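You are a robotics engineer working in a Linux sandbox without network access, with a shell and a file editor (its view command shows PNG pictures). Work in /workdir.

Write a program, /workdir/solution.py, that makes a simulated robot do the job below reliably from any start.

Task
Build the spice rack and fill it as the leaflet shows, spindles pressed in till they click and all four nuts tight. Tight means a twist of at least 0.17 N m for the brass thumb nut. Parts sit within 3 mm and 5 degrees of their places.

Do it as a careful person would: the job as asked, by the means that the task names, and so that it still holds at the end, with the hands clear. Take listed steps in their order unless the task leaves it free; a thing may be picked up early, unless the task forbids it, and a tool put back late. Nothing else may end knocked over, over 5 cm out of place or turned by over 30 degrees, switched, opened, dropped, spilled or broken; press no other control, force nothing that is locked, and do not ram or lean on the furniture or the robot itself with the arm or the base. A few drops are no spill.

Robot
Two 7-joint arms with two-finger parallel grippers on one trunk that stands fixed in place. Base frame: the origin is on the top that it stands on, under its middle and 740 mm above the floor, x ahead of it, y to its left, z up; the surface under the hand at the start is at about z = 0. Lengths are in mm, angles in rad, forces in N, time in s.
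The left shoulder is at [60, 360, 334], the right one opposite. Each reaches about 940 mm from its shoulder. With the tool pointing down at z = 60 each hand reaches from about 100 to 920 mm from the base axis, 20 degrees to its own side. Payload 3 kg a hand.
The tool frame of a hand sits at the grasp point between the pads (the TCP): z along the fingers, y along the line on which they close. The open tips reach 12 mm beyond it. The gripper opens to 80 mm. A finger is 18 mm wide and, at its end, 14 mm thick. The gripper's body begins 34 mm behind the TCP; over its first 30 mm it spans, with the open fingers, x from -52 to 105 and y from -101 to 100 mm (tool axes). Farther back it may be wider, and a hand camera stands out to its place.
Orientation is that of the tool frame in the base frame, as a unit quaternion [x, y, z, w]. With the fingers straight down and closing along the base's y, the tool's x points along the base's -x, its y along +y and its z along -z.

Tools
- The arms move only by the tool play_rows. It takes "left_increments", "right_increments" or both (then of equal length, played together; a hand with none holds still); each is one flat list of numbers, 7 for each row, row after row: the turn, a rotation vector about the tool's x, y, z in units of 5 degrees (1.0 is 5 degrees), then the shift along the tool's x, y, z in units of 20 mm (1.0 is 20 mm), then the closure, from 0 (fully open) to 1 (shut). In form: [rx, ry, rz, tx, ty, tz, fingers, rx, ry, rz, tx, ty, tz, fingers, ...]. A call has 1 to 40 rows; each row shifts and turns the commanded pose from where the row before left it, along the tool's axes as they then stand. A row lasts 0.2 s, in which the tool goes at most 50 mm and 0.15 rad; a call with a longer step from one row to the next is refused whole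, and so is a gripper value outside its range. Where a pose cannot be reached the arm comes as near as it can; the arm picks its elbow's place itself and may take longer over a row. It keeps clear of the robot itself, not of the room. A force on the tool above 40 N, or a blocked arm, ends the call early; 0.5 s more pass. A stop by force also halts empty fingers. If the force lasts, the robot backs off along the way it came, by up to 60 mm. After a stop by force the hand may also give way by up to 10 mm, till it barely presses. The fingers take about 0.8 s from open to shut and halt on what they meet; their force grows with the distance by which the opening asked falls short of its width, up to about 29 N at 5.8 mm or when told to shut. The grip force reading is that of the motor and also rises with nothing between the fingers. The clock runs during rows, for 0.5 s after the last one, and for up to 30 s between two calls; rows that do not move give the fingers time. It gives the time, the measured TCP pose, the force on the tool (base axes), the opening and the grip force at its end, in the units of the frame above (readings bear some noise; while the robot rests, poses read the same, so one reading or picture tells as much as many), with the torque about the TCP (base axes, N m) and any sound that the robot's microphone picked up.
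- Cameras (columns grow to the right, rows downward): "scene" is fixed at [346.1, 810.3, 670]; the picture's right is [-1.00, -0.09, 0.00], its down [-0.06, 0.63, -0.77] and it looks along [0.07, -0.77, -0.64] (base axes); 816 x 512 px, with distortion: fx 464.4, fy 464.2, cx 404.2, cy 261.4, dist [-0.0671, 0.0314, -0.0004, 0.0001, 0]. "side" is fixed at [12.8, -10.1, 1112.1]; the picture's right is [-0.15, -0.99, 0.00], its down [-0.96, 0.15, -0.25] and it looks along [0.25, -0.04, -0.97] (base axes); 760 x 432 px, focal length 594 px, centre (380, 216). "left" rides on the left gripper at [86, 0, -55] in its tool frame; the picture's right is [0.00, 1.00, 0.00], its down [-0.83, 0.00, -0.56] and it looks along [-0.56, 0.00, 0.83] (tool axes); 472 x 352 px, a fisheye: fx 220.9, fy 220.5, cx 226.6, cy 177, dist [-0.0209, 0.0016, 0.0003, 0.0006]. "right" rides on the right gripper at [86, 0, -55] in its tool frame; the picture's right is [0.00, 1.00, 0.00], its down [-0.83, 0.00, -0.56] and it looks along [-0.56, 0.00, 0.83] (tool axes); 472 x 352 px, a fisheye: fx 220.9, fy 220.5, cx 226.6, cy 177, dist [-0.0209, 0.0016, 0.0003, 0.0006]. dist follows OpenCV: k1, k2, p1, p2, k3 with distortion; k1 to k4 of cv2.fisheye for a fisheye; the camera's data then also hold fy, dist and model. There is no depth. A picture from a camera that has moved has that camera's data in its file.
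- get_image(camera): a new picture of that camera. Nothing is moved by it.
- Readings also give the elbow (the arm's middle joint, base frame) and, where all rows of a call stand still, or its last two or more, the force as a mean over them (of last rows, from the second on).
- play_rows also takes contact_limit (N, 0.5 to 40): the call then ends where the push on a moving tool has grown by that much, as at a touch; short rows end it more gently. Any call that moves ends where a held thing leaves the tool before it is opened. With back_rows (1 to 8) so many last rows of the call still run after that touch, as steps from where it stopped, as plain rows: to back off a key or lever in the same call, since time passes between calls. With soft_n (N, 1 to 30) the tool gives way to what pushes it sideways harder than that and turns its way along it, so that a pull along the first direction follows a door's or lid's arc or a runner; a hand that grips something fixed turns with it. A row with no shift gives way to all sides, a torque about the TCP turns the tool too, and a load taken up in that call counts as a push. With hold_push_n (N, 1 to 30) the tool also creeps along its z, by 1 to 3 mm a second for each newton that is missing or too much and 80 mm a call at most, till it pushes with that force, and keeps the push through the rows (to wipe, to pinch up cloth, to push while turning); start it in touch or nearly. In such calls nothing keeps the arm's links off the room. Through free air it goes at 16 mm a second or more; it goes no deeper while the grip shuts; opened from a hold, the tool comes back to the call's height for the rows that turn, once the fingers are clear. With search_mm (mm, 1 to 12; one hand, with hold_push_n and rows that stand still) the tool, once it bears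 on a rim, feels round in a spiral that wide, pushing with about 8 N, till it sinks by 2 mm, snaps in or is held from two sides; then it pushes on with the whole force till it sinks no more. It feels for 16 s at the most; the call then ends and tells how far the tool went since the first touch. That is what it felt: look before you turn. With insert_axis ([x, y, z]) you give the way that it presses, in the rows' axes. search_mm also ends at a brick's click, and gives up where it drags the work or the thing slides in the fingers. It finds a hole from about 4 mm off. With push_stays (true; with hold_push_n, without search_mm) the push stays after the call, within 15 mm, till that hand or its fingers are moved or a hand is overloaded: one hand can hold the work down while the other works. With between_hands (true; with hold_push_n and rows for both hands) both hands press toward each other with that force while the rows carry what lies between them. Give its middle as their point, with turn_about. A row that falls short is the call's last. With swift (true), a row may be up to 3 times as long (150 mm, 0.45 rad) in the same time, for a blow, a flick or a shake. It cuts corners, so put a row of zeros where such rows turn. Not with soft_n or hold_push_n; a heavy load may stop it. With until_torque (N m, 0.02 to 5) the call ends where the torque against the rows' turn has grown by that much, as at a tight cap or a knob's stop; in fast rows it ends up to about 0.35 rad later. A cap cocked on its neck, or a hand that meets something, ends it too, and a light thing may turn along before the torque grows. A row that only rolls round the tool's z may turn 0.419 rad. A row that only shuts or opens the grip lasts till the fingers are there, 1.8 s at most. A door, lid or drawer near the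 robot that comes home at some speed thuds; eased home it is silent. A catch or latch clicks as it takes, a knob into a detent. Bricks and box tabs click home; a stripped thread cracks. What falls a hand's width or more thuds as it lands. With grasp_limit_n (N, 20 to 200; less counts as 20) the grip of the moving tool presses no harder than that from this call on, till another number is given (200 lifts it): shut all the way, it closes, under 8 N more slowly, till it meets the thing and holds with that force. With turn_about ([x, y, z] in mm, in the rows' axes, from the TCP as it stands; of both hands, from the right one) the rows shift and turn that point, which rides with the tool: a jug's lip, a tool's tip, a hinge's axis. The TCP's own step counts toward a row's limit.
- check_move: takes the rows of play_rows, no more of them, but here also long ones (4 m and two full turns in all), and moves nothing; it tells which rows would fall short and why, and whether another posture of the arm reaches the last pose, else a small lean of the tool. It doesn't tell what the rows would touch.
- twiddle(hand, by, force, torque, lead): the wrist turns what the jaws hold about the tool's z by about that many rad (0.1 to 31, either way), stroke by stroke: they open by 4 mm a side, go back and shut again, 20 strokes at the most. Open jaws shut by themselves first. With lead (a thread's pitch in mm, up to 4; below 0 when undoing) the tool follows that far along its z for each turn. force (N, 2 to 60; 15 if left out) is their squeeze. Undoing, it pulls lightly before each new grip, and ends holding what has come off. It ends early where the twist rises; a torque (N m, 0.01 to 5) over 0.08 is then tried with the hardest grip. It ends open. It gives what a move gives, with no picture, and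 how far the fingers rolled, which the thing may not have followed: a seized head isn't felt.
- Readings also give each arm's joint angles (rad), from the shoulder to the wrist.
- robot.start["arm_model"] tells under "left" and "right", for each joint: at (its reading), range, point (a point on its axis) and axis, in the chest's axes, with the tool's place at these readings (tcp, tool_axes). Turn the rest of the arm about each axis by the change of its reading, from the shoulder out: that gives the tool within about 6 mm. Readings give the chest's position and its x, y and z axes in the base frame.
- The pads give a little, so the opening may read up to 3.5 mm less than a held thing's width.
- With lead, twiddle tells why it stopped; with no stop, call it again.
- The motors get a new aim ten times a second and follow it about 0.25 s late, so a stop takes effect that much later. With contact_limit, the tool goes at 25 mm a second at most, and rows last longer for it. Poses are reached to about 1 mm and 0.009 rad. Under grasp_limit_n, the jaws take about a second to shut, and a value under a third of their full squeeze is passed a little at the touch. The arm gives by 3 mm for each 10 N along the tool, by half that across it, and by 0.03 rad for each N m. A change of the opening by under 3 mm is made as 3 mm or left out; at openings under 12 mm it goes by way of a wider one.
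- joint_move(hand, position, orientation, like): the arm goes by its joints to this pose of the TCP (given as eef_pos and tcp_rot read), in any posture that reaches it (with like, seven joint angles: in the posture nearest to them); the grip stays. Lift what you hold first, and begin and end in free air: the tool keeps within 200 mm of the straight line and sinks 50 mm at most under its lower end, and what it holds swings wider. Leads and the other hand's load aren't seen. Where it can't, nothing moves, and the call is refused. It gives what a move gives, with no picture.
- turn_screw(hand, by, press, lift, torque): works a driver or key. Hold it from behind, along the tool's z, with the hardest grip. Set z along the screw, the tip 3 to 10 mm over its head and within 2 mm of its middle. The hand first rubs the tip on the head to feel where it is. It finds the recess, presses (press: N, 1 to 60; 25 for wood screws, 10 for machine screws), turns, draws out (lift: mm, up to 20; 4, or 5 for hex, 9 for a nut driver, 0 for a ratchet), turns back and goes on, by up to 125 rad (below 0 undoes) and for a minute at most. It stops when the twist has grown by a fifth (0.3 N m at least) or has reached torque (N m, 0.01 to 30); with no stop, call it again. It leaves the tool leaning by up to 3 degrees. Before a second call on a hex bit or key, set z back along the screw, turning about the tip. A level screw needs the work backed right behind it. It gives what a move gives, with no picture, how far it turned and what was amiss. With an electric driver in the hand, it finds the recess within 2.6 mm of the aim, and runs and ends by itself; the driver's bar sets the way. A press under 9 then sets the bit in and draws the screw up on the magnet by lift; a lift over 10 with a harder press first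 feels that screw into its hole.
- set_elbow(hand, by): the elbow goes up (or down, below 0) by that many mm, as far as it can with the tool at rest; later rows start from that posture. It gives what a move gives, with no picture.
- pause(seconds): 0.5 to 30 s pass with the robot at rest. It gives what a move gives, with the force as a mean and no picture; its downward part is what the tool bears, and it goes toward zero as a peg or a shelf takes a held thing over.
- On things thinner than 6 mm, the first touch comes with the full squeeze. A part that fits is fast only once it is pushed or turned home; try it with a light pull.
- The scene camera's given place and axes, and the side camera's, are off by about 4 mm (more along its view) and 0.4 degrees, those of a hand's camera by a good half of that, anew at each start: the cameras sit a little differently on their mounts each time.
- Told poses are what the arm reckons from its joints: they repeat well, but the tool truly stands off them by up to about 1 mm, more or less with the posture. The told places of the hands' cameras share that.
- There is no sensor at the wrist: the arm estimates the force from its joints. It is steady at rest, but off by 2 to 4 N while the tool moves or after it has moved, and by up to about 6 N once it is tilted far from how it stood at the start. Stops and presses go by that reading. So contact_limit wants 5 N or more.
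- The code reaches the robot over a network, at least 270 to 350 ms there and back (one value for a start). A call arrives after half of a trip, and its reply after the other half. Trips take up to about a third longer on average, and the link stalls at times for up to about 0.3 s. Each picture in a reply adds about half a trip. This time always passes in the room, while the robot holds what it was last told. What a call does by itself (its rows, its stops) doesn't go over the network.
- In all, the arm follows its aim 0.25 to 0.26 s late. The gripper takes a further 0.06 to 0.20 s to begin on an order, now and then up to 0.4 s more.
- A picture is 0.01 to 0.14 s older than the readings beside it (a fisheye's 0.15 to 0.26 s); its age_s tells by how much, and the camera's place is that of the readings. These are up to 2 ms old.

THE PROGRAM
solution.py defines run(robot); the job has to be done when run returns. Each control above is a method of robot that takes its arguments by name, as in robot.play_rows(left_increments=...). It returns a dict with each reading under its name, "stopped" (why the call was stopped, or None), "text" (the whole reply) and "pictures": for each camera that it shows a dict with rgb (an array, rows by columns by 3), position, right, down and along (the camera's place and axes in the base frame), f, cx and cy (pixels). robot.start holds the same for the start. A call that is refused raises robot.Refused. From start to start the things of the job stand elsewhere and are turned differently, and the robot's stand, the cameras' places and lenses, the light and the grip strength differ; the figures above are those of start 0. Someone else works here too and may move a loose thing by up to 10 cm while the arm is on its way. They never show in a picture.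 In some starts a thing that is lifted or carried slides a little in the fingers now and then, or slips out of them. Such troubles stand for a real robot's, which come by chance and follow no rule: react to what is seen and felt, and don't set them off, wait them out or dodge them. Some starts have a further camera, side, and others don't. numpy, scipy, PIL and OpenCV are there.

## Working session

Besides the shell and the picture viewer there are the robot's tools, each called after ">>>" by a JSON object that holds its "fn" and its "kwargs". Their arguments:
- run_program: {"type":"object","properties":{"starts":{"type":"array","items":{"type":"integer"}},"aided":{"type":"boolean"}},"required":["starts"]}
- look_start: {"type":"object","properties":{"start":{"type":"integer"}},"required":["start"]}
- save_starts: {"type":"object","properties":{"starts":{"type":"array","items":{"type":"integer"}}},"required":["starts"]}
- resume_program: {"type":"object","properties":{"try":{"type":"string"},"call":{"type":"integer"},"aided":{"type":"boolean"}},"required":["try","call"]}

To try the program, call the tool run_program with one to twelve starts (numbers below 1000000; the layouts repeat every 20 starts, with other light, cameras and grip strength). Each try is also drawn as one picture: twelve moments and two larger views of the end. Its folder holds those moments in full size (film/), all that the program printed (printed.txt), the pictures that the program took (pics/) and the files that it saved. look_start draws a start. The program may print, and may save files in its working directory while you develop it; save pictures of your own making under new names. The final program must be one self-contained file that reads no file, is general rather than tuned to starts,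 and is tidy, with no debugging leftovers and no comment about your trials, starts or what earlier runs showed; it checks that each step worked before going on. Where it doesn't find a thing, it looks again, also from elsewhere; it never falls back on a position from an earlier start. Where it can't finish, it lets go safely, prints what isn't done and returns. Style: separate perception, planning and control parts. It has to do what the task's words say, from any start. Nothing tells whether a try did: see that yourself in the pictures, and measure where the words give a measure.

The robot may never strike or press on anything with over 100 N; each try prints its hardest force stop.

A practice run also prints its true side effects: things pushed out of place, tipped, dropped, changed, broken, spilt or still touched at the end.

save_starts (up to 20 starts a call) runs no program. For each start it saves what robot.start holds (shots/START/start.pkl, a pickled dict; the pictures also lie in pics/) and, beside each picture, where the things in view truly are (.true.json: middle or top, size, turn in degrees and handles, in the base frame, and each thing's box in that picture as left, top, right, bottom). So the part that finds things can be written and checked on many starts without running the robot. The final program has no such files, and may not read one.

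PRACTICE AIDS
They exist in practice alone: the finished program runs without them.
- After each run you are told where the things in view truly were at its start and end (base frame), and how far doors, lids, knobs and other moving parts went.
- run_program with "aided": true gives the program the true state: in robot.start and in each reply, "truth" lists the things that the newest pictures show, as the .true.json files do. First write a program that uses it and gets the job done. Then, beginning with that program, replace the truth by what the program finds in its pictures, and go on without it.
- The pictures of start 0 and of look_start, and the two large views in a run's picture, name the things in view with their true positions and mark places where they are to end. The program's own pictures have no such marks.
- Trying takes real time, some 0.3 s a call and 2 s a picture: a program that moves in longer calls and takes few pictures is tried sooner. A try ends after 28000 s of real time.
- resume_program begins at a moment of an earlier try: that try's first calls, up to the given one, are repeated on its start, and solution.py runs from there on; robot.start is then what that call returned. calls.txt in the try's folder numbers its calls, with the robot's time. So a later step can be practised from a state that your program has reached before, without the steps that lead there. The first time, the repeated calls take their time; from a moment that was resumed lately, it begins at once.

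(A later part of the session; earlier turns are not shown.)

```bash
cd /workdir && cat src/c1_fit.py src/c2_search.py
```

```text
# ======================================================================================================
# Perception: fitting the parts' outlines to pictures
# ======================================================================================================

def rim_of(solid, eye, spacing):
    """Points on the outline of a solid as seen from the eye, and the outline's direction at each."""
    o, half = solid.local(eye), solid.half
    points, tangents = [np.zeros((0, 3))], [np.zeros((0, 3))]

    def add_line(middle, axis, reach):
        count = int(np.clip(2 * reach / spacing, 1, 60))
        along = np.eye(3)[axis]
        points.append(middle + ((np.arange(count) + 0.5) / count * 2 - 1)[:, None] * reach * 0.97 * along)
        tangents.append(np.tile(along, (count, 1)))

    if solid.is_round:
        angles = np.linspace(0, 2 * np.pi, int(np.clip(2 * np.pi * half[0] / spacing, 10, 60)), endpoint=False)
        out = np.column_stack([np.cos(angles), np.sin(angles), 0 * angles])
        for side in (-1, 1):
            edge = (out @ o > half[0]) != (side * o[2] > half[2])
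            points.append(out[edge] * half[0] + (0, 0, side * half[2]))
            tangents.append(np.cross((0, 0, 1), out[edge]))
            if np.hypot(o[0], o[1]) > half[0]:
                angle = np.arctan2(o[1], o[0]) + side * np.arccos(half[0] / np.hypot(o[0], o[1]))
                add_line(half[0] * np.array([np.cos(angle), np.sin(angle), 0]), 2, half[2])
    else:
        for axis, first, second in ((0, 1, 2), (1, 2, 0), (2, 0, 1)):
            for a, b in ((1, 1), (1, -1), (-1, 1), (-1, -1)):
                if (a * o[first] > half[first]) != (b * o[second] > half[second]) and half[axis] > 1:
                    add_line(a * half[first] * np.eye(3)[first] + b * half[second] * np.eye(3)[second], axis, half[axis])
    return carry(solid.frame, np.concatenate(points)), np.concatenate(tangents) @ solid.frame[:3, :3].T


class Edges:
    """Where a picture shows a thing's outline against the table, next to where the model has it."""

    def __init__(self, view, solids, others, reach, images):
        self.view = view
        eye, focal = view.eye, view.lens.focal[0]
        rows = [np.zeros((0, 7))]
        for solid in solids:
            if solid.colour is None:
                continue
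            spacing = 2.5 * max(solid.distance(eye[None])[0], 60) / focal
            points, tangents = rim_of(solid, eye, spacing)
            outward = unit(np.cross(tangents, points - eye))
            outward *= np.sign(((points - solid.frame[:3, 3]) * outward).sum(1))[:, None]
            ranges = np.linalg.norm(points - eye, axis=1)
            rays = unit(unit(points - eye) + np.array([-2.5, 0.7, 2, 4])[:, None, None] / focal * outward)
            foreign = nearest_hit(eye, rays, others)
            clear = (view.shows(points, 4) & (foreign[0] > ranges) & np.isinf(foreign[1:]).all(0)
                     & np.isinf(nearest_hit(eye, rays[1:], solids)).all(0))
            if not clear.any():
                continue
            points, tangents, outward = points[clear], tangents[clear], outward[clear]
            pixels = view.pixels(points)
            along = unit(view.pixels(points + 0.1 * tangents) - pixels)
            normals = view.pixels(points + 0.1 * outward) - pixels
            normals = unit(normals - (normals * along).sum(1, keepdims=True) * along)
            if (view, solid.colour) not in images:
                images[view, solid.colour] = view.contrast(solid.colour)
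            offsets, found = self._search(images[view, solid.colour], pixels, normals, reach)
            rows.append(np.column_stack([points, normals, (normals * pixels).sum(1) + offsets, found]))
        rows = np.concatenate(rows)
        self.points, self.normals, self.places, self.found = rows[:, :3], rows[:, 3:5], rows[:, 5], rows[:, 6] > 0

    @staticmethod
    def _search(image, pixels, normals, reach):
        steps = np.arange(-reach - 3, reach + 3.1, 0.5)
        profiles = sample(image, pixels[:, None] + steps[:, None] * normals[:, None])
        inside, outside = (profiles[:, 1:-11] + profiles[:, 3:-9]) / 2, (profiles[:, 9:-3] + profiles[:, 11:-1]) / 2
        fall = profiles[:, 5:-7] - profiles[:, 7:-5]
        merit = np.minimum(inside, 0.9) - 1.5 * np.abs(outside) + fall - 0.25 * np.abs(steps[6:-6]) / reach
        best, rows = merit.argmax(1), np.arange(len(pixels))
        window = best[:, None] + np.arange(2, 11)
        drops = np.maximum(profiles[rows[:, None], window - 1] - profiles[rows[:, None], window + 1], 0) ** 2
        offsets = (drops * steps[window]).sum(1) / (drops.sum(1) + 1e-9)
        return offsets, (inside - outside)[rows, best] > np.maximum(0.25, np.abs(outside[rows, best]) * 0.8)

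    def misses(self, motion, camera):
        pixels = self.view.pixels(carry(motion, self.points), camera)
        return self.places - (self.normals * pixels).sum(1)


def small_motion(values):
    """A pose from three shifts and three turns, the turns in mm at a lever of 100 mm."""
    return pose(values[:3], Rotation.from_rotvec(np.asarray(values[3:]) / 100).as_matrix())


STANDING = (15, 15, 0, 0, 0, 15)
STANDING_ROUND = (15, 15, 0, 0, 0, 0)


class Fit:
    """The pose at which a shape's outline best matches the views.

    `freedom` tells how far each of the six ways of moving (about `pivot`) may be off. With `in_hand` the
    pose is relative to the tool. With `calibrate` the seat of the views' camera is corrected as well.
    """

    def __init__(self, shape, frame, views, others, freedom, reaches=(8, 4, 2, 2), pivot=None, in_hand=False,
                 calibrate=False):
        self.frame, self.share, self.count = frame, 0.0, 0
        pivot = pose(frame[:3, 3]) if pivot is None else pivot
        limits = np.array([*freedom, *(np.array([3, 3, 3, 0.6, 0.6, 0.6]) * calibrate), 0.4], float)
        free = np.flatnonzero(limits)
        values, images = np.zeros(13), {}
        self.doubt = limits[:6].copy()
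        lens, seat = views[0].lens, views[0].lens.error
        bases = [view.tool if in_hand else np.eye(4) for view in views]

        def motion(v):
            return pivot @ small_motion(v[:6]) @ inverse(pivot)

        for reach in reaches:
            undo = inverse(motion(values))
            edges = [Edges(view, [s.moved(base @ self.frame) for s in shape], others + view.hand(loaded=not in_hand),
                           reach, images) for view, base in zip(views, bases)]
            found = np.concatenate([e.found for e in edges])
            self.count = len(found)
            if found.sum() < 6:
                self.share = 0.0
                break

            def misses(v):
                step, error = motion(v) @ undo, seat @ small_motion(v[6:12])
                return np.concatenate([e.misses(base @ step @ inverse(base), e.view.told @ error if calibrate else None)
                                       for e, base in zip(edges, bases)]) - v[12]

            now = misses(values)
            slopes = np.column_stack([(now - misses(values + 0.1 * np.eye(13)[i])) / 0.1 for i in free])
            change = np.zeros(len(free))
            for scale in (reach / 2, reach / 3, reach / 4, reach / 4):
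                weights = found / (1 + ((now - slopes @ change) / scale) ** 2) ** 2
                normal = (slopes.T * weights) @ slopes + np.diag(limits[free] ** -2.0)
                change = np.linalg.solve(normal, (slopes.T * weights) @ now - values[free] / limits[free] ** 2)
            values[free] += change
            self.frame = motion(values) @ frame
            if calibrate:
                lens.error = seat @ small_motion(values[6:12])
            self.share = float(np.mean(found & (np.abs(now - slopes @ change) < 1.2)))
            spread = np.zeros(13)
            spread[free] = np.sqrt(np.diag(np.linalg.inv(normal)))
            self.doubt = spread[:6]
        self.values = values


# ======================================================================================================
# Perception: searching the table
# ======================================================================================================

CELL = 4.0
WHOLE_TABLE = ((-90, 690), (-780, 780))


class Search:
    """Maps of where some views show things standing on the table, with what is known already left out.

    A spot lies under a thing only if the whole column over it has the thing's colour, so that even a
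    single view gives a footprint.
    """

    def __init__(self, views, fixed, area=WHOLE_TABLE):
        self.views = views
        self.grid = np.stack(np.meshgrid(*(np.arange(*span, CELL) for span in area)), -1)
        self.sight = {view: view.sight(view.hand(4.0) + fixed, view.limbs) for view in views}
        self.unexplained = {view: np.ones_like(self.sight[view], bool) for view in views}
        self.rays, self.images = {}, {}

    def leave_out(self, solids):
        for view in self.views:
            sight = view.sight(solids)
            self.sight[view] = np.minimum(self.sight[view], sight)
            self.unexplained[view] &= sight == FAR

    def _slice(self, view, z, colour):
        """For the grid at a height: whether the view can tell, the colour's likeness and the table's."""
        if (view, z) not in self.rays:
            points = np.dstack([self.grid, np.full(self.grid.shape[:2], z)])
            pixels = np.clip(np.round(view.pixels(points)), 0, view.lens.size - 1)
            self.rays[view, z] = ((pixels[..., 1] * view.lens.size[0] + pixels[..., 0]).astype(np.int32),
                                  np.linalg.norm(points - view.eye, axis=-1).astype(np.int16))
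        for name in (colour, 'table'):
            if (view, name) not in self.images:
                self.images[view, name] = view.likeness(name)
        pixels, distances = self.rays[view, z]
        seen = self.sight[view].take(pixels) > distances
        if colour == 'warm':
            seen &= self.unexplained[view].take(pixels)
        return seen, self.images[view, colour].take(pixels), seen * self.images[view, 'table'].take(pixels)

    def footprints(self, colour, low, high):
        """Near 1 where the colour fills the heights from low to high, near -1 on bare table."""
        heights = sorted({round(z) for z in np.linspace(low, high, 2 + int((high - low) / 25))})
        total, weight = 0.0, 0.03
        for view in self.views:
            seen, like, bare = zip(*(self._slice(view, z, colour) for z in heights))
            seen, like, bare = np.min(seen, 0), np.min(like, 0), np.max(bare, 0)
            nearness = np.float32(300) / self.rays[view, heights[0]][1]
            nearness *= nearness * nearness
            total = total + nearness * (seen * like - bare)
            weight = weight + nearness * np.maximum(seen, bare)
        return (total / weight).astype(np.float32)

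    def peaks(self, scores, count, spacing):
        """The indices of the highest scores that lie at least the spacing apart."""
        scores, found = scores.copy(), []
        for _ in range(count):
            found.append(np.unravel_index(scores.argmax(), scores.shape))
            scores[np.linalg.norm(self.grid - self.grid[found[-1]], axis=-1) < spacing] = -np.inf
        return found

    def candidates(self, shape, count, widest_yaw=np.pi / 2, yaw_before=0.0):
        """The likeliest poses of a shape on the table, best first, each with a score up to 1."""
        solids = [solid for solid in shape if solid.colour and solid.extent[0] * solid.extent[1] > 70] or shape[:1]
        spans = [(s.frame[2, 3] - s.extent[2] + 2, s.frame[2, 3] + s.extent[2] - 2) for s in solids]
        maps = [self.footprints(solid.colour, *span) for solid, span in zip(solids, spans)]
        ground = self.footprints(solids[0].colour, 2, np.max(spans))
        reach = max(np.linalg.norm(solid.frame[:2, 3]) + np.linalg.norm(solid.extent[:2]) for solid in solids)
        steps = CELL * np.arange(-int(reach / CELL) - 5, int(reach / CELL) + 6)
        spots = np.stack([*np.meshgrid(steps, steps), np.zeros((len(steps),) * 2)], -1)
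        turns = 0 if all(s.is_round and tilt_of(s.frame) < 0.1 for s in solids) else int(widest_yaw * (reach + 13) / 7)
        yaws = yaw_before + np.arange(-turns, max(turns, 1)) * widest_yaw / max(turns, 1)
        cores = [-min(4, 0.4 * solid.extent[:2].min()) for solid in solids]

        def mean_over(area, values):
            return cv2.filter2D(values, -1, (area / area.sum()).astype(np.float32), borderType=cv2.BORDER_CONSTANT)

        scores = []
        for yaw in yaws:
            turned = carry(turn(z=-yaw), spots)
            distances = [solid.distance(turned + (0, 0, solid.frame[2, 3])) for solid in solids]
            inside = np.mean([mean_over(distance < core, values) for distance, core, values in zip(distances, cores, maps)], 0)
            around = -mean_over(np.abs(np.min(distances, 0) - 8) < 5, ground)
            scores.append(np.minimum(inside, (inside + 2 * around) / 3))
        best, which = np.max(scores, 0), np.argmax(scores, 0)
        return [(float(best[i]), on_table(*self.grid[i], yaws[which[i]])) for i in self.peaks(best, count, 20)]

    def diagram(self):
        """A score, the leaflet's pose, and the colours of its row of jar lids from left to right."""
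        height, pitch = DIAGRAM_DISCS[0, 2], DIAGRAM_DISCS[1, 0] - DIAGRAM_DISCS[0, 0]
        maps = {colour: cv2.GaussianBlur(self.footprints(colour, height, height), (0, 0), 1.2) for colour in COLOURS}
        best = (-np.inf, None, None)
        for red, green in itertools.product(*(self.peaks(maps[colour], 8, 25) for colour in ('red', 'green'))):
            for order in itertools.permutations(COLOURS):
                step = (self.grid[green] - self.grid[red]) / (order.index('green') - order.index('red'))
                row = self.grid[red] + np.outer(np.arange(4) - order.index('red'), step)
                facing = step[0] * row[0, 1] > step[1] * row[0, 0]
                if facing and abs(np.linalg.norm(step) - pitch) < 7:
                    cells = (row - self.grid[0, 0]) / CELL
                    score = np.mean([sample(maps[colour], cell[None, None])[0, 0] for colour, cell in zip(order, cells)])
                    if score > best[0]:
                        middle = on_table(*row.mean(0), np.arctan2(step[1], step[0]))
                        best = (score, middle @ shift(*-DIAGRAM_DISCS.mean(0)[:2]), order)
        return best


def darkness(views, frame, spots, plain_spots, others):
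    """By how much some spots of a part look darker than others that pair with them, as a logarithm."""
    total, weight = 0.0, 1e-30
    points = carry(frame, [spots, plain_spots])
    for view in views:
        ranges = np.linalg.norm(points[0] - view.eye, axis=-1)
        weights = view.sees(points, others).all(0) * ((view.eye[2] - points[0, :, 2]) / ranges ** 2) ** 4
        values = np.log(sample(view.relative()[..., 0].copy(), view.pixels(points)) + 0.05)
        total, weight = total + weights @ (values[1] - values[0]), weight + weights.sum()
    return total / weight


def bare_share(views, solid, others):
    """The share of a solid's top in whose place the views show bare table."""
    spans = np.maximum(solid.half[:2] * (0.7 if solid.is_round else 1) - 4, 0)
    grid = np.meshgrid(*(np.linspace(-span, span, int(span / 6) + 2) for span in spans), solid.half[2] - 3)
    points = carry(solid.frame, np.stack(grid, -1).reshape(-1, 3))
    total, weight = 0.0, 0.2
    for view in views:
        seen = view.sees(points, others) * np.minimum(250 / np.linalg.norm(points - view.eye, axis=1), 1) ** 3
        if seen.any():
            total += (seen * sample(view.likeness('table'), view.pixels(points)[None])[0]).mean()
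            weight += seen.mean()
    return total / weight


class Bench:
    """What is believed about the things on the table, kept up to date from views."""

    def __init__(self, fixed):
        self.fixed, self.jar_order = fixed, None
        self.leaflet, self.shelf, self.holder = Thing('leaflet'), Thing('shelf'), Thing('holder')
        self.landmarks = [self.leaflet, *(Thing(f'{colour} jar') for colour in COLOURS), self.shelf]
        self.things = [*self.landmarks, self.holder, Thing('back board', shift(z=16), self.holder),
                       *(Thing('spindle', shift(x, 48, 6), self.holder) for x in (-50, 0, 50)),
                       *map(Thing, ['grooved rail', 'bored rail'] + 2 * ['end board'] + 4 * ['nut'])]

    def of(self, kind):
        return [thing for thing in self.things if thing.kind == kind]

    def missing(self):
        return [thing for thing in self.things if thing.missing]

    def loose(self):
        """The parts that stand on the table by themselves."""
        return [thing for thing in self.things if thing.support is None and not thing.missing
                and thing not in (self.leaflet, self.shelf, self.holder)]

    def solids(self, *without):
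        """The solids of all things in known places, but for some things and what they support."""
        return [solid for thing in self.things if not thing.root.missing and thing not in without
                and thing.root not in without for solid in thing.solids()]

    def outline(self, thing):
        """The shape of a thing together with what it supports."""
        return thing.shape + [s.moved(part.place) for part in self.things if part.support is thing for s in part.shape]

    def fit(self, thing, frame, views, reaches=(8, 4, 2, 2), **options):
        freedom = STANDING_ROUND if thing.shape[0].is_round else STANDING
        return Fit(self.outline(thing), frame, views, self.fixed + self.solids(thing), freedom, reaches, **options)

    def refine(self, things, views, least_share=0.5):
        for thing in things:
            fit = self.fit(thing, thing.frame, views, (3, 2))
            if fit.share > least_share and fit.count > 15:
                thing.place = fit.frame

    def calibrate(self, views):
        """Corrects the seat of one hand's camera, and the shelf's place, from views all round the shelf."""
        fit = self.fit(self.shelf, self.shelf.frame, views, (10, 6, 3, 2, 2), calibrate=len(views) > 2)
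        note(f'calibrated {np.round(fit.values[6:], 1)} {fit.share:.2f}', 2)
        self.shelf.place = fit.frame

    def take_stock(self, views, wanted):
        """Searches the whole table for those of the wanted things that are missing."""
        search = Search(views, self.fixed)
        search.leave_out(self.solids())
        for thing in [thing for thing in wanted if thing.missing]:
            if thing is self.leaflet:
                score, frame, self.jar_order = search.diagram()
                note(f'leaflet {score:.2f} {self.jar_order}', 2)
                if score > 0.45:
                    thing.place, thing.missing = self.fit(thing, frame, views).frame, False
            else:
                self._spot(thing, search, (4, 2, 2))
            if not thing.missing:
                search.leave_out([s for part in self.things if part.root is thing for s in part.solids()])

    def _spot(self, thing, search, reaches):
        """Takes the best of the places that a search offers for a thing, if it is good enough."""
        best, before = 0.75, thing.place
        if before is None:
            offers = search.candidates(self.outline(thing), 3, np.pi if thing is self.holder else np.pi / 2)
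        else:
            offers = search.candidates(self.outline(thing), 3, np.pi / 2, yaw_of(before))
        for score, frame in offers:
            if score > max(0.35, offers[0][0] - 0.15):
                fit = self.fit(thing, frame, search.views, reaches)
                merit = score + 0.6 * fit.share
                if before is not None:
                    merit += 0.15 * (np.linalg.norm(frame[:2, 3] - before[:2, 3]) < 15)
                note(f'  spot {thing.kind} {score:.2f} {fit.share:.2f} {np.round(fit.frame[:2, 3])}' + (f' d {np.round(fit.frame[:2, 3] - before[:2, 3], 1)}' if before is not None else ''), 3)
                if merit > best and (fit.share > 0.3 or fit.count < 15):
                    best, thing.place, thing.missing = merit, fit.frame, False

    def tell_apart(self, shelf_views, views):
        """Settles on which side of the shelf the groove lies, and which rail is the bored one."""
        side = [(x, STUD_Y, SHELF_TOP) for x in (-100, -84, -28, 28, 84, 100)]
        groove = darkness(shelf_views, self.shelf.frame, side, np.multiply(side, (1, -1, 1)), self.fixed + self.solids(self.shelf))
        if groove < 0:
            self.shelf.place = self.shelf.place @ turn(z=np.pi)
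        rails = sorted(self.of('grooved rail') + self.of('bored rail'), key=lambda rail: self.holes(rail, views))
        rails[0].kind, rails[1].kind = 'grooved rail', 'bored rail'
        note(f'groove {groove:.2f} holes {np.round([self.holes(r, views) for r in rails], 2)}', 2)

    def holes(self, rail, views):
        """How plainly a rail shows the three holes of the bored one."""
        spots = [(x, 0, 10) for x in SPINDLE_X]
        return darkness(views, rail.frame, spots, np.add(spots, (20, 0, 0)), self.fixed + self.solids(rail))

    def examine(self, thing, views):
        """Settles from close by what the look at the whole left open about a part that is to be taken."""
        if thing.kind == 'back board' and thing.support is self.holder:
            fit = Fit(thing.shape, thing.frame, views, self.fixed + self.solids(thing), (6, 0.7, 0, 0, 0, 0.5), pivot=thing.frame)
            note(f'  board {np.round(fit.values[[0, 1, 5]], 1)} {fit.share:.2f}', 3)
            thing.place = inverse(self.holder.frame) @ fit.frame

    def follow_up(self, views, target, point=None):
        """Finds the target anew near its place, and checks the things round a point; gives those that are gone."""
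        bareness = {target: 1.0} if target else {}
        near = []
        for thing in self.things if point is not None else ():
            if thing.support is None and not thing.missing and thing not in (self.leaflet, target):
                solid = thing.solids()[0]
                share = bare_share(views, solid, self.fixed + self.solids(thing)) if solid.distance(point) < 230 else 0
                if share > 0.25:
                    bareness[thing] = share
                elif solid.distance(point) < 130:
                    near.append(thing)
        for thing in bareness:
            thing.missing = True
        for thing, share in bareness.items():
            reach = 130 + np.linalg.norm(thing.shape[0].half[:2])
            search = Search(views, self.fixed, [(middle - reach, middle + reach) for middle in thing.place[:2, 3]])
            search.leave_out(self.solids())
            self._spot(thing, search, (8, 4, 2, 2))
            thing.missing &= bool(share > 0.6)
        self.refine(near, views, 0.7)
        return [thing for thing in bareness if thing.missing]

    def place_in_hand(self, thing, views):
        """Where a held part sits in the tool frame, if it has plainly slid down or swung; else None."""
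        down = -thing.place[:3, 2]
        pivot = pose(rotation=np.column_stack([np.cross((0, 1, 0), down), (0, 1, 0), down]))
        swings = 0.5 if thing.kind == 'nut' or 'jar' in thing.kind else 10
        others = self.fixed + self.solids()
        still = Fit(thing.shape, thing.place, views, others, np.full(6, 0.02), (2,), pivot, in_hand=True)
        fit = Fit(thing.shape, thing.place, views, others, (0.5, 0.5, 8, 0.5, swings, 0.5), (14, 8, 4, 2, 2), pivot, in_hand=True)
        slid, swung = fit.values[2] - 1.3, fit.values[4] / 100
        note(f'  load z {slid:.1f} pitch {np.degrees(swung):.1f} {still.share:.2f}>{fit.share:.2f} n{fit.count}', 3)
        if fit.share > max(0.8, still.share + 0.15) and fit.count > 20 and (slid > 3.5 or abs(swung) > 0.1):
            note('  LOAD MOVED', 2)
            return pivot @ shift(z=slid * (slid > 3.5)) @ turn(y=swung) @ inverse(pivot) @ thing.place
        return None

    def let_fall(self, thing, frame, support, place, seat):
        """A part that fell from the frame is expected at its last place on a support if it hung over that."""
        thing.place, thing.support, thing.seat, thing.fallen = place, support, seat, True
        if support is None or np.linalg.norm(thing.frame[:2, 3] - frame[:2, 3]) > 10:
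            thing.place, thing.support, thing.seat = on_table(*frame[:2, 3], yaw_of(frame)), None, None
            thing.missing = True
        self.things.append(thing)

    def not_there(self, thing):
        """The jaws did not get a thing: one that has fallen is then not where it was expected."""
        if thing.fallen and thing.support:
            thing.place, thing.support, thing.seat = on_table(*thing.frame[:2, 3], yaw_of(thing.frame)), None, None
            thing.missing = True
```

```bash
cd /workdir && cat src/d_kinematics.py src/e_planning.py
```

```text
# ======================================================================================================
# Planning: the arms' kinematics and bodies
# ======================================================================================================

WRIST_SWINGS = np.radians([0, 180, *np.outer([-1, 1], [4, 9, 16, 24, 34, 45, 58, 72, 90, 110, 130, 155]).ravel()])


def angle_about(axis, first, second):
    return np.arctan2((np.cross(first, second) * axis).sum(-1), (first * second).sum(-1))


def joint_angles(axes, tool):
    """The angle at each joint, from the axis before it to the one after it."""
    axes = np.broadcast_arrays(np.array([1.0, 0, 0]), *axes, tool[..., :3, 0])
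    return np.stack([angle_about(axes[i], axes[i - 1], axes[i + 1]) for i in range(1, 8)], -1)


def row_of(start, end, count, radius):
    return [(*p, radius) for p in np.linspace(start, end, count)]


def hand_spheres(opening):
    """The hand in the tool frame: fingers, body, cable box, camera and flange."""
    spheres = []
    for side in (-1, 1):
        y = side * (opening / 2 + 7)
        spheres += row_of((-3, y, 5), (-3, y, -11), 3, 7) + row_of((3, y, 5), (3, y, -11), 3, 7)
        spheres += [(0, y + side * 9, -25, 11)]
        spheres += row_of((side * 11, -91, -44), (side * 11, 91, -44), 15, 10.5)
        spheres += row_of((-40, side * 5, -52), (-40, side * 5, -66), 2, 14)
        spheres += [(0, side * 62, -122, 26)]
    spheres += row_of((0, -74, -76), (0, 74, -76), 7, 30)
    spheres += [(91, 0, -58, 22), (65, 0, -76, 10), (45, 0, -85, 10), (0, 0, -130, 46), (0, 0, -165, 46)]
    return np.array(spheres, float)


class Chain:
    """One arm's kinematics, for many postures at a time, and its links as spheres."""

    def __init__(self, model, chest):
        self.zero = np.array(model['at'], float)
        self.low, self.high = np.array(model['range'], float).T
        self.points = np.array(model['point'], float) + chest
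        self.axes = unit(np.array(model['axis'], float))
        axes = Rotation.from_matrix(np.array(model['tool_axes'], float).T).as_matrix()
        self.tool = pose(np.array(model['tcp'], float) + chest, axes)
        self.shoulder, self.failed = self.points[0], []
        self.sense = self.axes[0, 2]
        self.cross = np.array([np.cross(np.eye(3), a) for a in self.axes])
        self.links, self.body = self._link_spheres()
        self._wrist_and_elbow()
        x, y, height = self.shoulder
        self.stand = [cylinder(72, (0, 140), x=x, y=y), cylinder(58, (140, height), x=x, y=y),
                      box((x - 154, x), (y - 80, y + 80), (0, 110)), box((x - 130, x + 20), (y - 95, y + 95), (0, 35))]

    def _link_spheres(self):
        p, a = self.points, self.axes
        along = self.tool[:3, 2]
        forearm = unit(np.sign(a[4] @ (p[4] - p[3])) * a[4])
        upper = unit(p[2] - p[1])
        parts = [(0, row_of(p[1] - 72 * a[1], p[1] + 72 * a[1], 3, 60)),
                 (1, row_of(p[1] + 90 * upper, p[1] + 250 * upper, 4, 60)),
                 (2, row_of(p[3] - 58 * a[3], p[3] + 58 * a[3], 3, 58)),
                 (3, row_of(p[4] - 310 * forearm, p[4] - 215 * forearm, 3, 60)),
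                 (4, row_of(p[4] - 160 * forearm + 62 * a[5], p[4] - 55 * forearm + 85 * a[5], 3, 42)
                  + row_of(p[4], p[4] + 76 * a[5], 2, 54)),
                 (5, row_of(self.tool[:3, 3] - 205 * along, self.tool[:3, 3] - 250 * along, 2, 50))]
        return (np.concatenate([[link] * len(s) for link, s in parts]), np.concatenate([s for _, s in parts]))

    def motions(self, postures):
        """For each posture, how each link has moved from the model's posture."""
        angles = (postures - self.zero)[:, :, None, None]
        steps = np.zeros(postures.shape + (4, 4))
        rotations = np.eye(3) + np.sin(angles) * self.cross + (1 - np.cos(angles)) * (self.cross @ self.cross)
        steps[..., :3, :3] = rotations
        steps[..., :3, 3] = self.points - np.einsum('njab,jb->nja', rotations, self.points)
        steps[..., 3, 3] = 1
        for joint in range(1, 7):
            steps[:, joint] = steps[:, joint - 1] @ steps[:, joint]
        return steps

    def forward(self, postures):
        return self.motions(np.atleast_2d(postures))[:, 6] @ self.tool

    def spheres(self, postures, hand):
        """Centres of the links' spheres and of the hand's, for each posture."""
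        motions = self.motions(np.atleast_2d(postures))
        frames = motions[:, self.links]
        links = np.einsum('nsab,sb->nsa', frames[..., :3, :3], self.body[:, :3]) + frames[..., :3, 3]
        tools = motions[:, 6] @ self.tool
        return links, hand[:, :3] @ tools[:, :3, :3].transpose(0, 2, 1) + tools[:, None, :3, 3]

    def filled(self, posture, hand):
        """The spheres (x, y, z, radius) of the links and of the hand in one posture."""
        return np.column_stack([np.concatenate(self.spheres(posture, hand), 1)[0], [*self.body[:, 3], *hand[:, 3]]])

    def solve(self, goals, seeds, rounds=30):
        """Postures near the seeds that put the tool at the goals, and which of them do."""
        postures = np.array(seeds, float)
        for _ in range(rounds + 1):
            motions = self.motions(postures)
            tools = motions[:, 6] @ self.tool
            miss = np.hstack([(goals[:, :3, 3] - tools[:, :3, 3]) / 300,
                              rotation_vector(goals[:, :3, :3] @ tools[:, :3, :3].transpose(0, 2, 1))])
            reached = np.abs(miss).max(1) < 1e-3
            if reached.all():
                break
            axes = np.einsum('njab,jb->nja', motions[..., :3, :3], self.axes)
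            points = np.einsum('njab,jb->nja', motions[..., :3, :3], self.points) + motions[..., :3, 3]
            columns = np.concatenate([np.cross(axes, tools[:, None, :3, 3] - points) / 300, axes], 2)
            gram = columns.transpose(0, 2, 1) @ columns + 2e-3 * np.eye(6)
            step = (columns @ np.linalg.solve(gram, miss[..., None]))[..., 0]
            step /= np.maximum(np.abs(step).max(1, keepdims=True) / 0.45, 1)
            postures = np.clip(postures + step, self.low + 0.04, self.high - 0.04)
        return postures, reached

    def _wrist_and_elbow(self):
        """The wrist's place in the tool frame, and a table of the arm's triangle over the elbow's angle."""
        p, a = self.points, self.axes
        wrist = p[4] + (p[5] - p[4]) @ a[4] * a[4]
        x, y, z = carry(inverse(self.tool), wrist)
        self.wrist_out, self.wrist_back = np.hypot(x, y), -z
        self.wrist_sense = np.sign(a[5] @ np.cross(self.tool[:3, 2], wrist - self.tool[:3, 3]))
        bends = Rotation.from_rotvec((self.zero[3] - np.linspace(3.1, 0.55, 80))[:, None] * a[3])
        spans = bends.apply(self.shoulder - p[3]) + p[3] - wrist
        self.triangle = (np.linalg.norm(spans, axis=1), angle_about(a[3], unit(spans), a[4]),
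                         angle_about(a[3], unit(spans), bends.apply(a[2])))

    def postures_for(self, goals):
        """Closed-form postures for each goal, with the wrist set all round the tool; NaN where there is none."""
        along = goals[:, None, :3, 2]
        flange = goals[:, None, :3, 3] - self.wrist_back * along
        side = unit(np.cross(along, self.shoulder - flange))
        out = np.cos(WRIST_SWINGS)[:, None] * np.cross(side, along) + np.sin(WRIST_SWINGS)[:, None] * side
        sixth = self.wrist_sense * np.cross(along, out)
        span = self.shoulder - flange - self.wrist_out * out
        lengths, *angles = self.triangle
        fore, upper = (np.interp(np.linalg.norm(span, axis=-1, keepdims=True), lengths, np.unwrap(angle), np.nan, np.nan)
                       for angle in angles)
        span = unit(span)
        across = np.cross(sixth, span)
        cosine = np.cos(fore) / (np.linalg.norm(across, axis=-1, keepdims=True) + 1e-9)
        sine = np.sqrt(np.where(np.abs(cosine) < 1, 1 - cosine ** 2, np.nan))
        found = []
        for branch in (1, -1):
            fifth = cosine * np.cross(unit(across), sixth) + branch * sine * unit(across)
            fourth = unit(np.cross(span, fifth)) * np.sign(np.sin(fore))
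            third = np.cos(upper) * span + np.sin(upper) * np.cross(fourth, span)
            for flip in (1, -1):
                second = flip * unit(np.cross(self.axes[0], third))
                seventh = along * np.sign(self.axes[6] @ self.tool[:3, 2])
                found.append(joint_angles([self.axes[0], second, third, fourth, fifth, sixth, seventh], goals[:, None]))
        postures = np.concatenate(found, 1) + self.zero - joint_angles(self.axes, self.tool)
        middle = (self.low + self.high) / 2
        return (postures - middle + np.pi) % (2 * np.pi) - np.pi + middle

    def slack(self, postures):
        return np.minimum(postures - self.low, self.high - postures)


# ======================================================================================================
# Planning: free space, postures and routes
# ======================================================================================================

POLE = [cylinder(52, (0, 70)), box((-130, 76), 60, (0, 140)),
        cylinder(26, (0, 1000)).moved(shift(z=120) @ turn(y=-0.23))]
WALL = box((725, 900), 4000, (-100, 2000))
FROM_ITSELF = {'link': 14.0, 'hand': 32.0, 'camera': 21.0, 'finger': 6.0}
FROM_POLE, FROM_OTHER_ARM, FROM_OTHER_COLUMN, TCP_FROM_COLUMNS = 6.0, 52.0, 42.0, 130.0


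def gap_to_solids(centres, radii, solids):
    """The least gap between any solid and the spheres of each row."""
    gaps = np.full(len(centres), 200.0)
    low, high = centres.min((0, 1)), centres.max((0, 1))
    for solid in solids:
        middle = solid.frame[:3, 3]
        if np.linalg.norm(middle - np.clip(middle, low, high)) - np.linalg.norm(solid.half) < 60 + np.max(radii):
            gaps = np.minimum(gaps, (solid.distance(centres) - radii).min(1))
    return gaps


def gap_to_spheres(centres, radii, others, other_radii):
    squares = ((centres ** 2).sum(-1)[:, :, None] + (others ** 2).sum(-1)[:, None]
               - 2 * centres @ others.transpose(0, 2, 1))
    return (np.sqrt(np.maximum(squares, 0)) - radii[:, None] - other_radii).min((1, 2))


def shortfall(value, least, ample):
    """Nothing for an ample value, rising to 1 at the least allowed, infinite below that."""
    return np.where(value < least, np.inf, np.clip((ample - value) / (ample - least), 0, 1) ** 2)


def joint_strain(chain, postures):
    """How near postures are to the joints' limits or to one that failed, and how far from a plain elbow-up one.

    Rows pull a wrist that is turned over back towards the plain posture, so such postures are the last resort.
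    """
    strain = (shortfall(chain.slack(postures).min(-1), 0.06, 0.3) + shortfall(postures[..., 3], 0.62, 1.0)
              + 0.3 * np.abs(postures[..., [2, 4]]).sum(-1) + 4 * ramp(np.abs(postures[..., 4]), 1.3, 2.0))
    for failed in chain.failed:
        strain = strain + 1.5 * np.exp(-(posture_distance(postures, failed) / 0.45) ** 2)
    return np.where(np.isnan(strain), np.inf, strain)


def posture_distance(first, second):
    return np.linalg.norm((first - second) * (1, 1, 0.8, 0.8, 0.5, 0.5, 0.2), axis=-1)


class Space:
    """What one arm has to keep clear of: things, the table, itself and the other arm."""

    def __init__(self, chain, other, things, other_spheres=None):
        self.chain, self.things, self.other = chain, list(things), other_spheres
        self.stands = chain.stand + other.stand
        self.column = [other.stand[1], cylinder(60, (274, 400), x=other.shoulder[0], y=other.shoulder[1])]
        self.axes = [Solid(stand[1].frame, stand[1].half * (0, 0, 1), True) for stand in (chain.stand, other.stand)]

    def hand_gaps(self, tools, hand):
        """Gap from the hand's body and fingers to the things, for tool poses alone."""
        centres = hand[:, :3] @ tools[:, :3, :3].transpose(0, 2, 1) + tools[:, None, :3, 3]
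        body = hand[:, 2] < -30
        above = (centres[:, body, 2] - hand[body, 3]).min(1)
        return np.minimum(gap_to_solids(centres, hand[:, 3], self.things), above)

    def gaps(self, postures, hand):
        """Gaps of the hand to the room and of the links to the room, and the room to spare within the robot itself."""
        chain = self.chain
        links, tool = chain.spheres(postures, hand)
        radii, far = chain.body[:, 3], chain.links >= 2
        of_hand = np.minimum(gap_to_solids(tool, hand[:, 3], self.things + [WALL]), (tool[..., 2] - hand[:, 3]).min(1))
        of_links = np.minimum(gap_to_solids(links[:, far], radii[far], self.things + [WALL]),
                              (links[..., 2] - radii).min(1))
        centres, order = np.concatenate([links, tool], 1), np.append(chain.links, np.full(len(hand), 6))
        margins = np.append(np.full(len(radii), FROM_ITSELF['link']),
                            np.select([hand[:, 2] > -30, hand[:, 0] > 40], [FROM_ITSELF['finger'], FROM_ITSELF['camera']],
                                      FROM_ITSELF['hand']))
        radii = np.append(radii, hand[:, 3])
        inner, far, outer = order <= 1, order >= 2, order >= 4
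        spare = [gap_to_solids(centres[:, far], (radii + margins)[far], self.stands),
                 gap_to_solids(centres[:, far], radii[far] + FROM_POLE, POLE),
                 gap_to_solids(centres[:, far], radii[far] + FROM_OTHER_COLUMN, self.column),
                 gap_to_solids(chain.forward(postures)[:, None, :3, 3], TCP_FROM_COLUMNS, self.axes),
                 gap_to_spheres(centres[:, outer], (radii + margins)[outer], centres[:, inner], radii[inner])]
        if self.other is not None:
            spare.append(gap_to_spheres(centres, radii + FROM_OTHER_ARM, self.other[None, :, :3], self.other[:, 3]))
        return of_hand, of_links, np.min(spare, 0)

    def strain(self, postures, hand):
        """How awkward each posture is; infinite where it cannot be used."""
        _, of_links, spare = self.gaps(postures, hand)
        return shortfall(of_links, 10, 40) + 2.5 * shortfall(spare, 0, 35) + joint_strain(self.chain, postures)

    def reach(self, strokes, hand):
        """For each stroke (tool poses that follow each other), the easiest postures and their strain."""
        strokes = np.asarray(strokes)
        choices = self.chain.postures_for(strokes[:, 0])
        least = joint_strain(self.chain, choices)
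        order = np.argsort(least, 1)
        best = np.zeros(strokes.shape[:2] + (7,))
        strains = np.full(len(strokes), np.inf)
        for ranks in (order[:, :1], order[:, 1:5], order[:, 5:24]):
            which, column = np.nonzero(np.take_along_axis(least, ranks, 1) < strains[:, None] - 0.1)
            postures = choices[which, ranks[which, column]][:, None]
            strain = np.zeros(len(which))
            for index in range(strokes.shape[1]):
                if not len(which):
                    break
                solved, good = self.chain.solve(strokes[which, index], postures[:, -1], 10)
                good &= np.abs(solved - postures[:, -1]).max(1) < 1.0
                strain = np.maximum(strain, self.strain(solved, hand))
                good &= strain < strains[which]
                postures = np.concatenate([postures, solved[:, None]], 1)[good]
                which, strain = which[good], strain[good]
            for row, found, value in zip(which, postures, strain):
                if value < strains[row]:
                    best[row], strains[row] = found[1:], value
        return best, strains

    def route(self, start, goal, hand, margins, random):
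        """Postures that lead from the start to the goal by straight joint moves, or None.

        Away from the two ends the route keeps the margins, which stand for the three kinds of gaps.
        """
        ends = np.array([start, goal])
        at_ends = np.array(self.gaps(ends, hand)).T
        lean = max(np.arccos(-self.chain.forward(ends)[:, 2, 2].clip(-1, 1)).max() + 0.25, 0.9)

        def clear(postures):
            away = np.abs(postures[:, None] - ends).max(2)[:, :, None]
            needed = np.minimum((at_ends - 3 + np.multiply(margins, 2) * away).min(1), margins)
            upright = self.chain.forward(postures)[:, 2, 2] < -np.cos(lean)
            return (np.array(self.gaps(postures, hand)).T >= needed).all(1) & upright

        def free(first, second):
            return clear(np.linspace(first, second, int(np.abs(second - first).max() / 0.04) + 2)).all()

        if free(start, goal):
            return [goal]
        stops = self._stops(ends, random)
        nodes = np.concatenate([ends, stops[clear(stops)]])
        lengths = posture_distance(nodes[:, None], nodes) + 0.3
        known = set()
        for _ in range(250):
            before = dijkstra(np.where(np.isfinite(lengths), lengths, 0), indices=1, return_predecessors=True)[1]
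            path = [0]
            while path[-1] > 1 or len(path) == 1:
                path.append(before[path[-1]])
            if path[-1] < 0:
                return None
            for edge in zip(path, path[1:]):
                if edge not in known and not free(nodes[edge[0]], nodes[edge[1]]):
                    lengths[edge] = lengths[edge[::-1]] = np.inf
                    break
                known.add(edge)
            else:
                return list(nodes[path[1:]])
        return None

    def _stops(self, ends, random):
        """Postures to pass through: above both ends, above the way between them, and round about."""
        chain = self.chain
        shares = np.concatenate([np.repeat([0, 1], 14), random.uniform(0, 1, 24)])[:, None]
        postures = ends[0] + shares * (ends[1] - ends[0])
        goals = chain.forward(postures)
        goals[:, 2, 3] += np.resize([40, 80, 130, 200, 260], len(goals))
        loose = np.arange(len(goals)) % 14 >= 4
        goals[loose, :2, 3] += random.normal(0, 80, (loose.sum(), 2))
        raised = chain.solve(goals, postures)[0]
        choices = chain.postures_for(goals)
        easy = np.nan_to_num(choices[np.arange(len(goals)), joint_strain(chain, choices).argmin(1)])
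        scattered = raised + random.normal(0, 0.25, raised.shape)
        return np.clip(np.concatenate([raised, easy[::2], scattered[::2]]), chain.low + 0.1, chain.high - 0.1)


def resting_postures(chain):
    """High, folded postures in which an arm is out of the other's way."""
    outward = np.sign(chain.shoulder[1]) * chain.sense
    return np.array([[outward * bearing, -0.45, 0, 1.75, 0, 1.6, -0.8] for bearing in (0.6, 0.0, 1.1, 1.6, 2.2, -0.5)])
```

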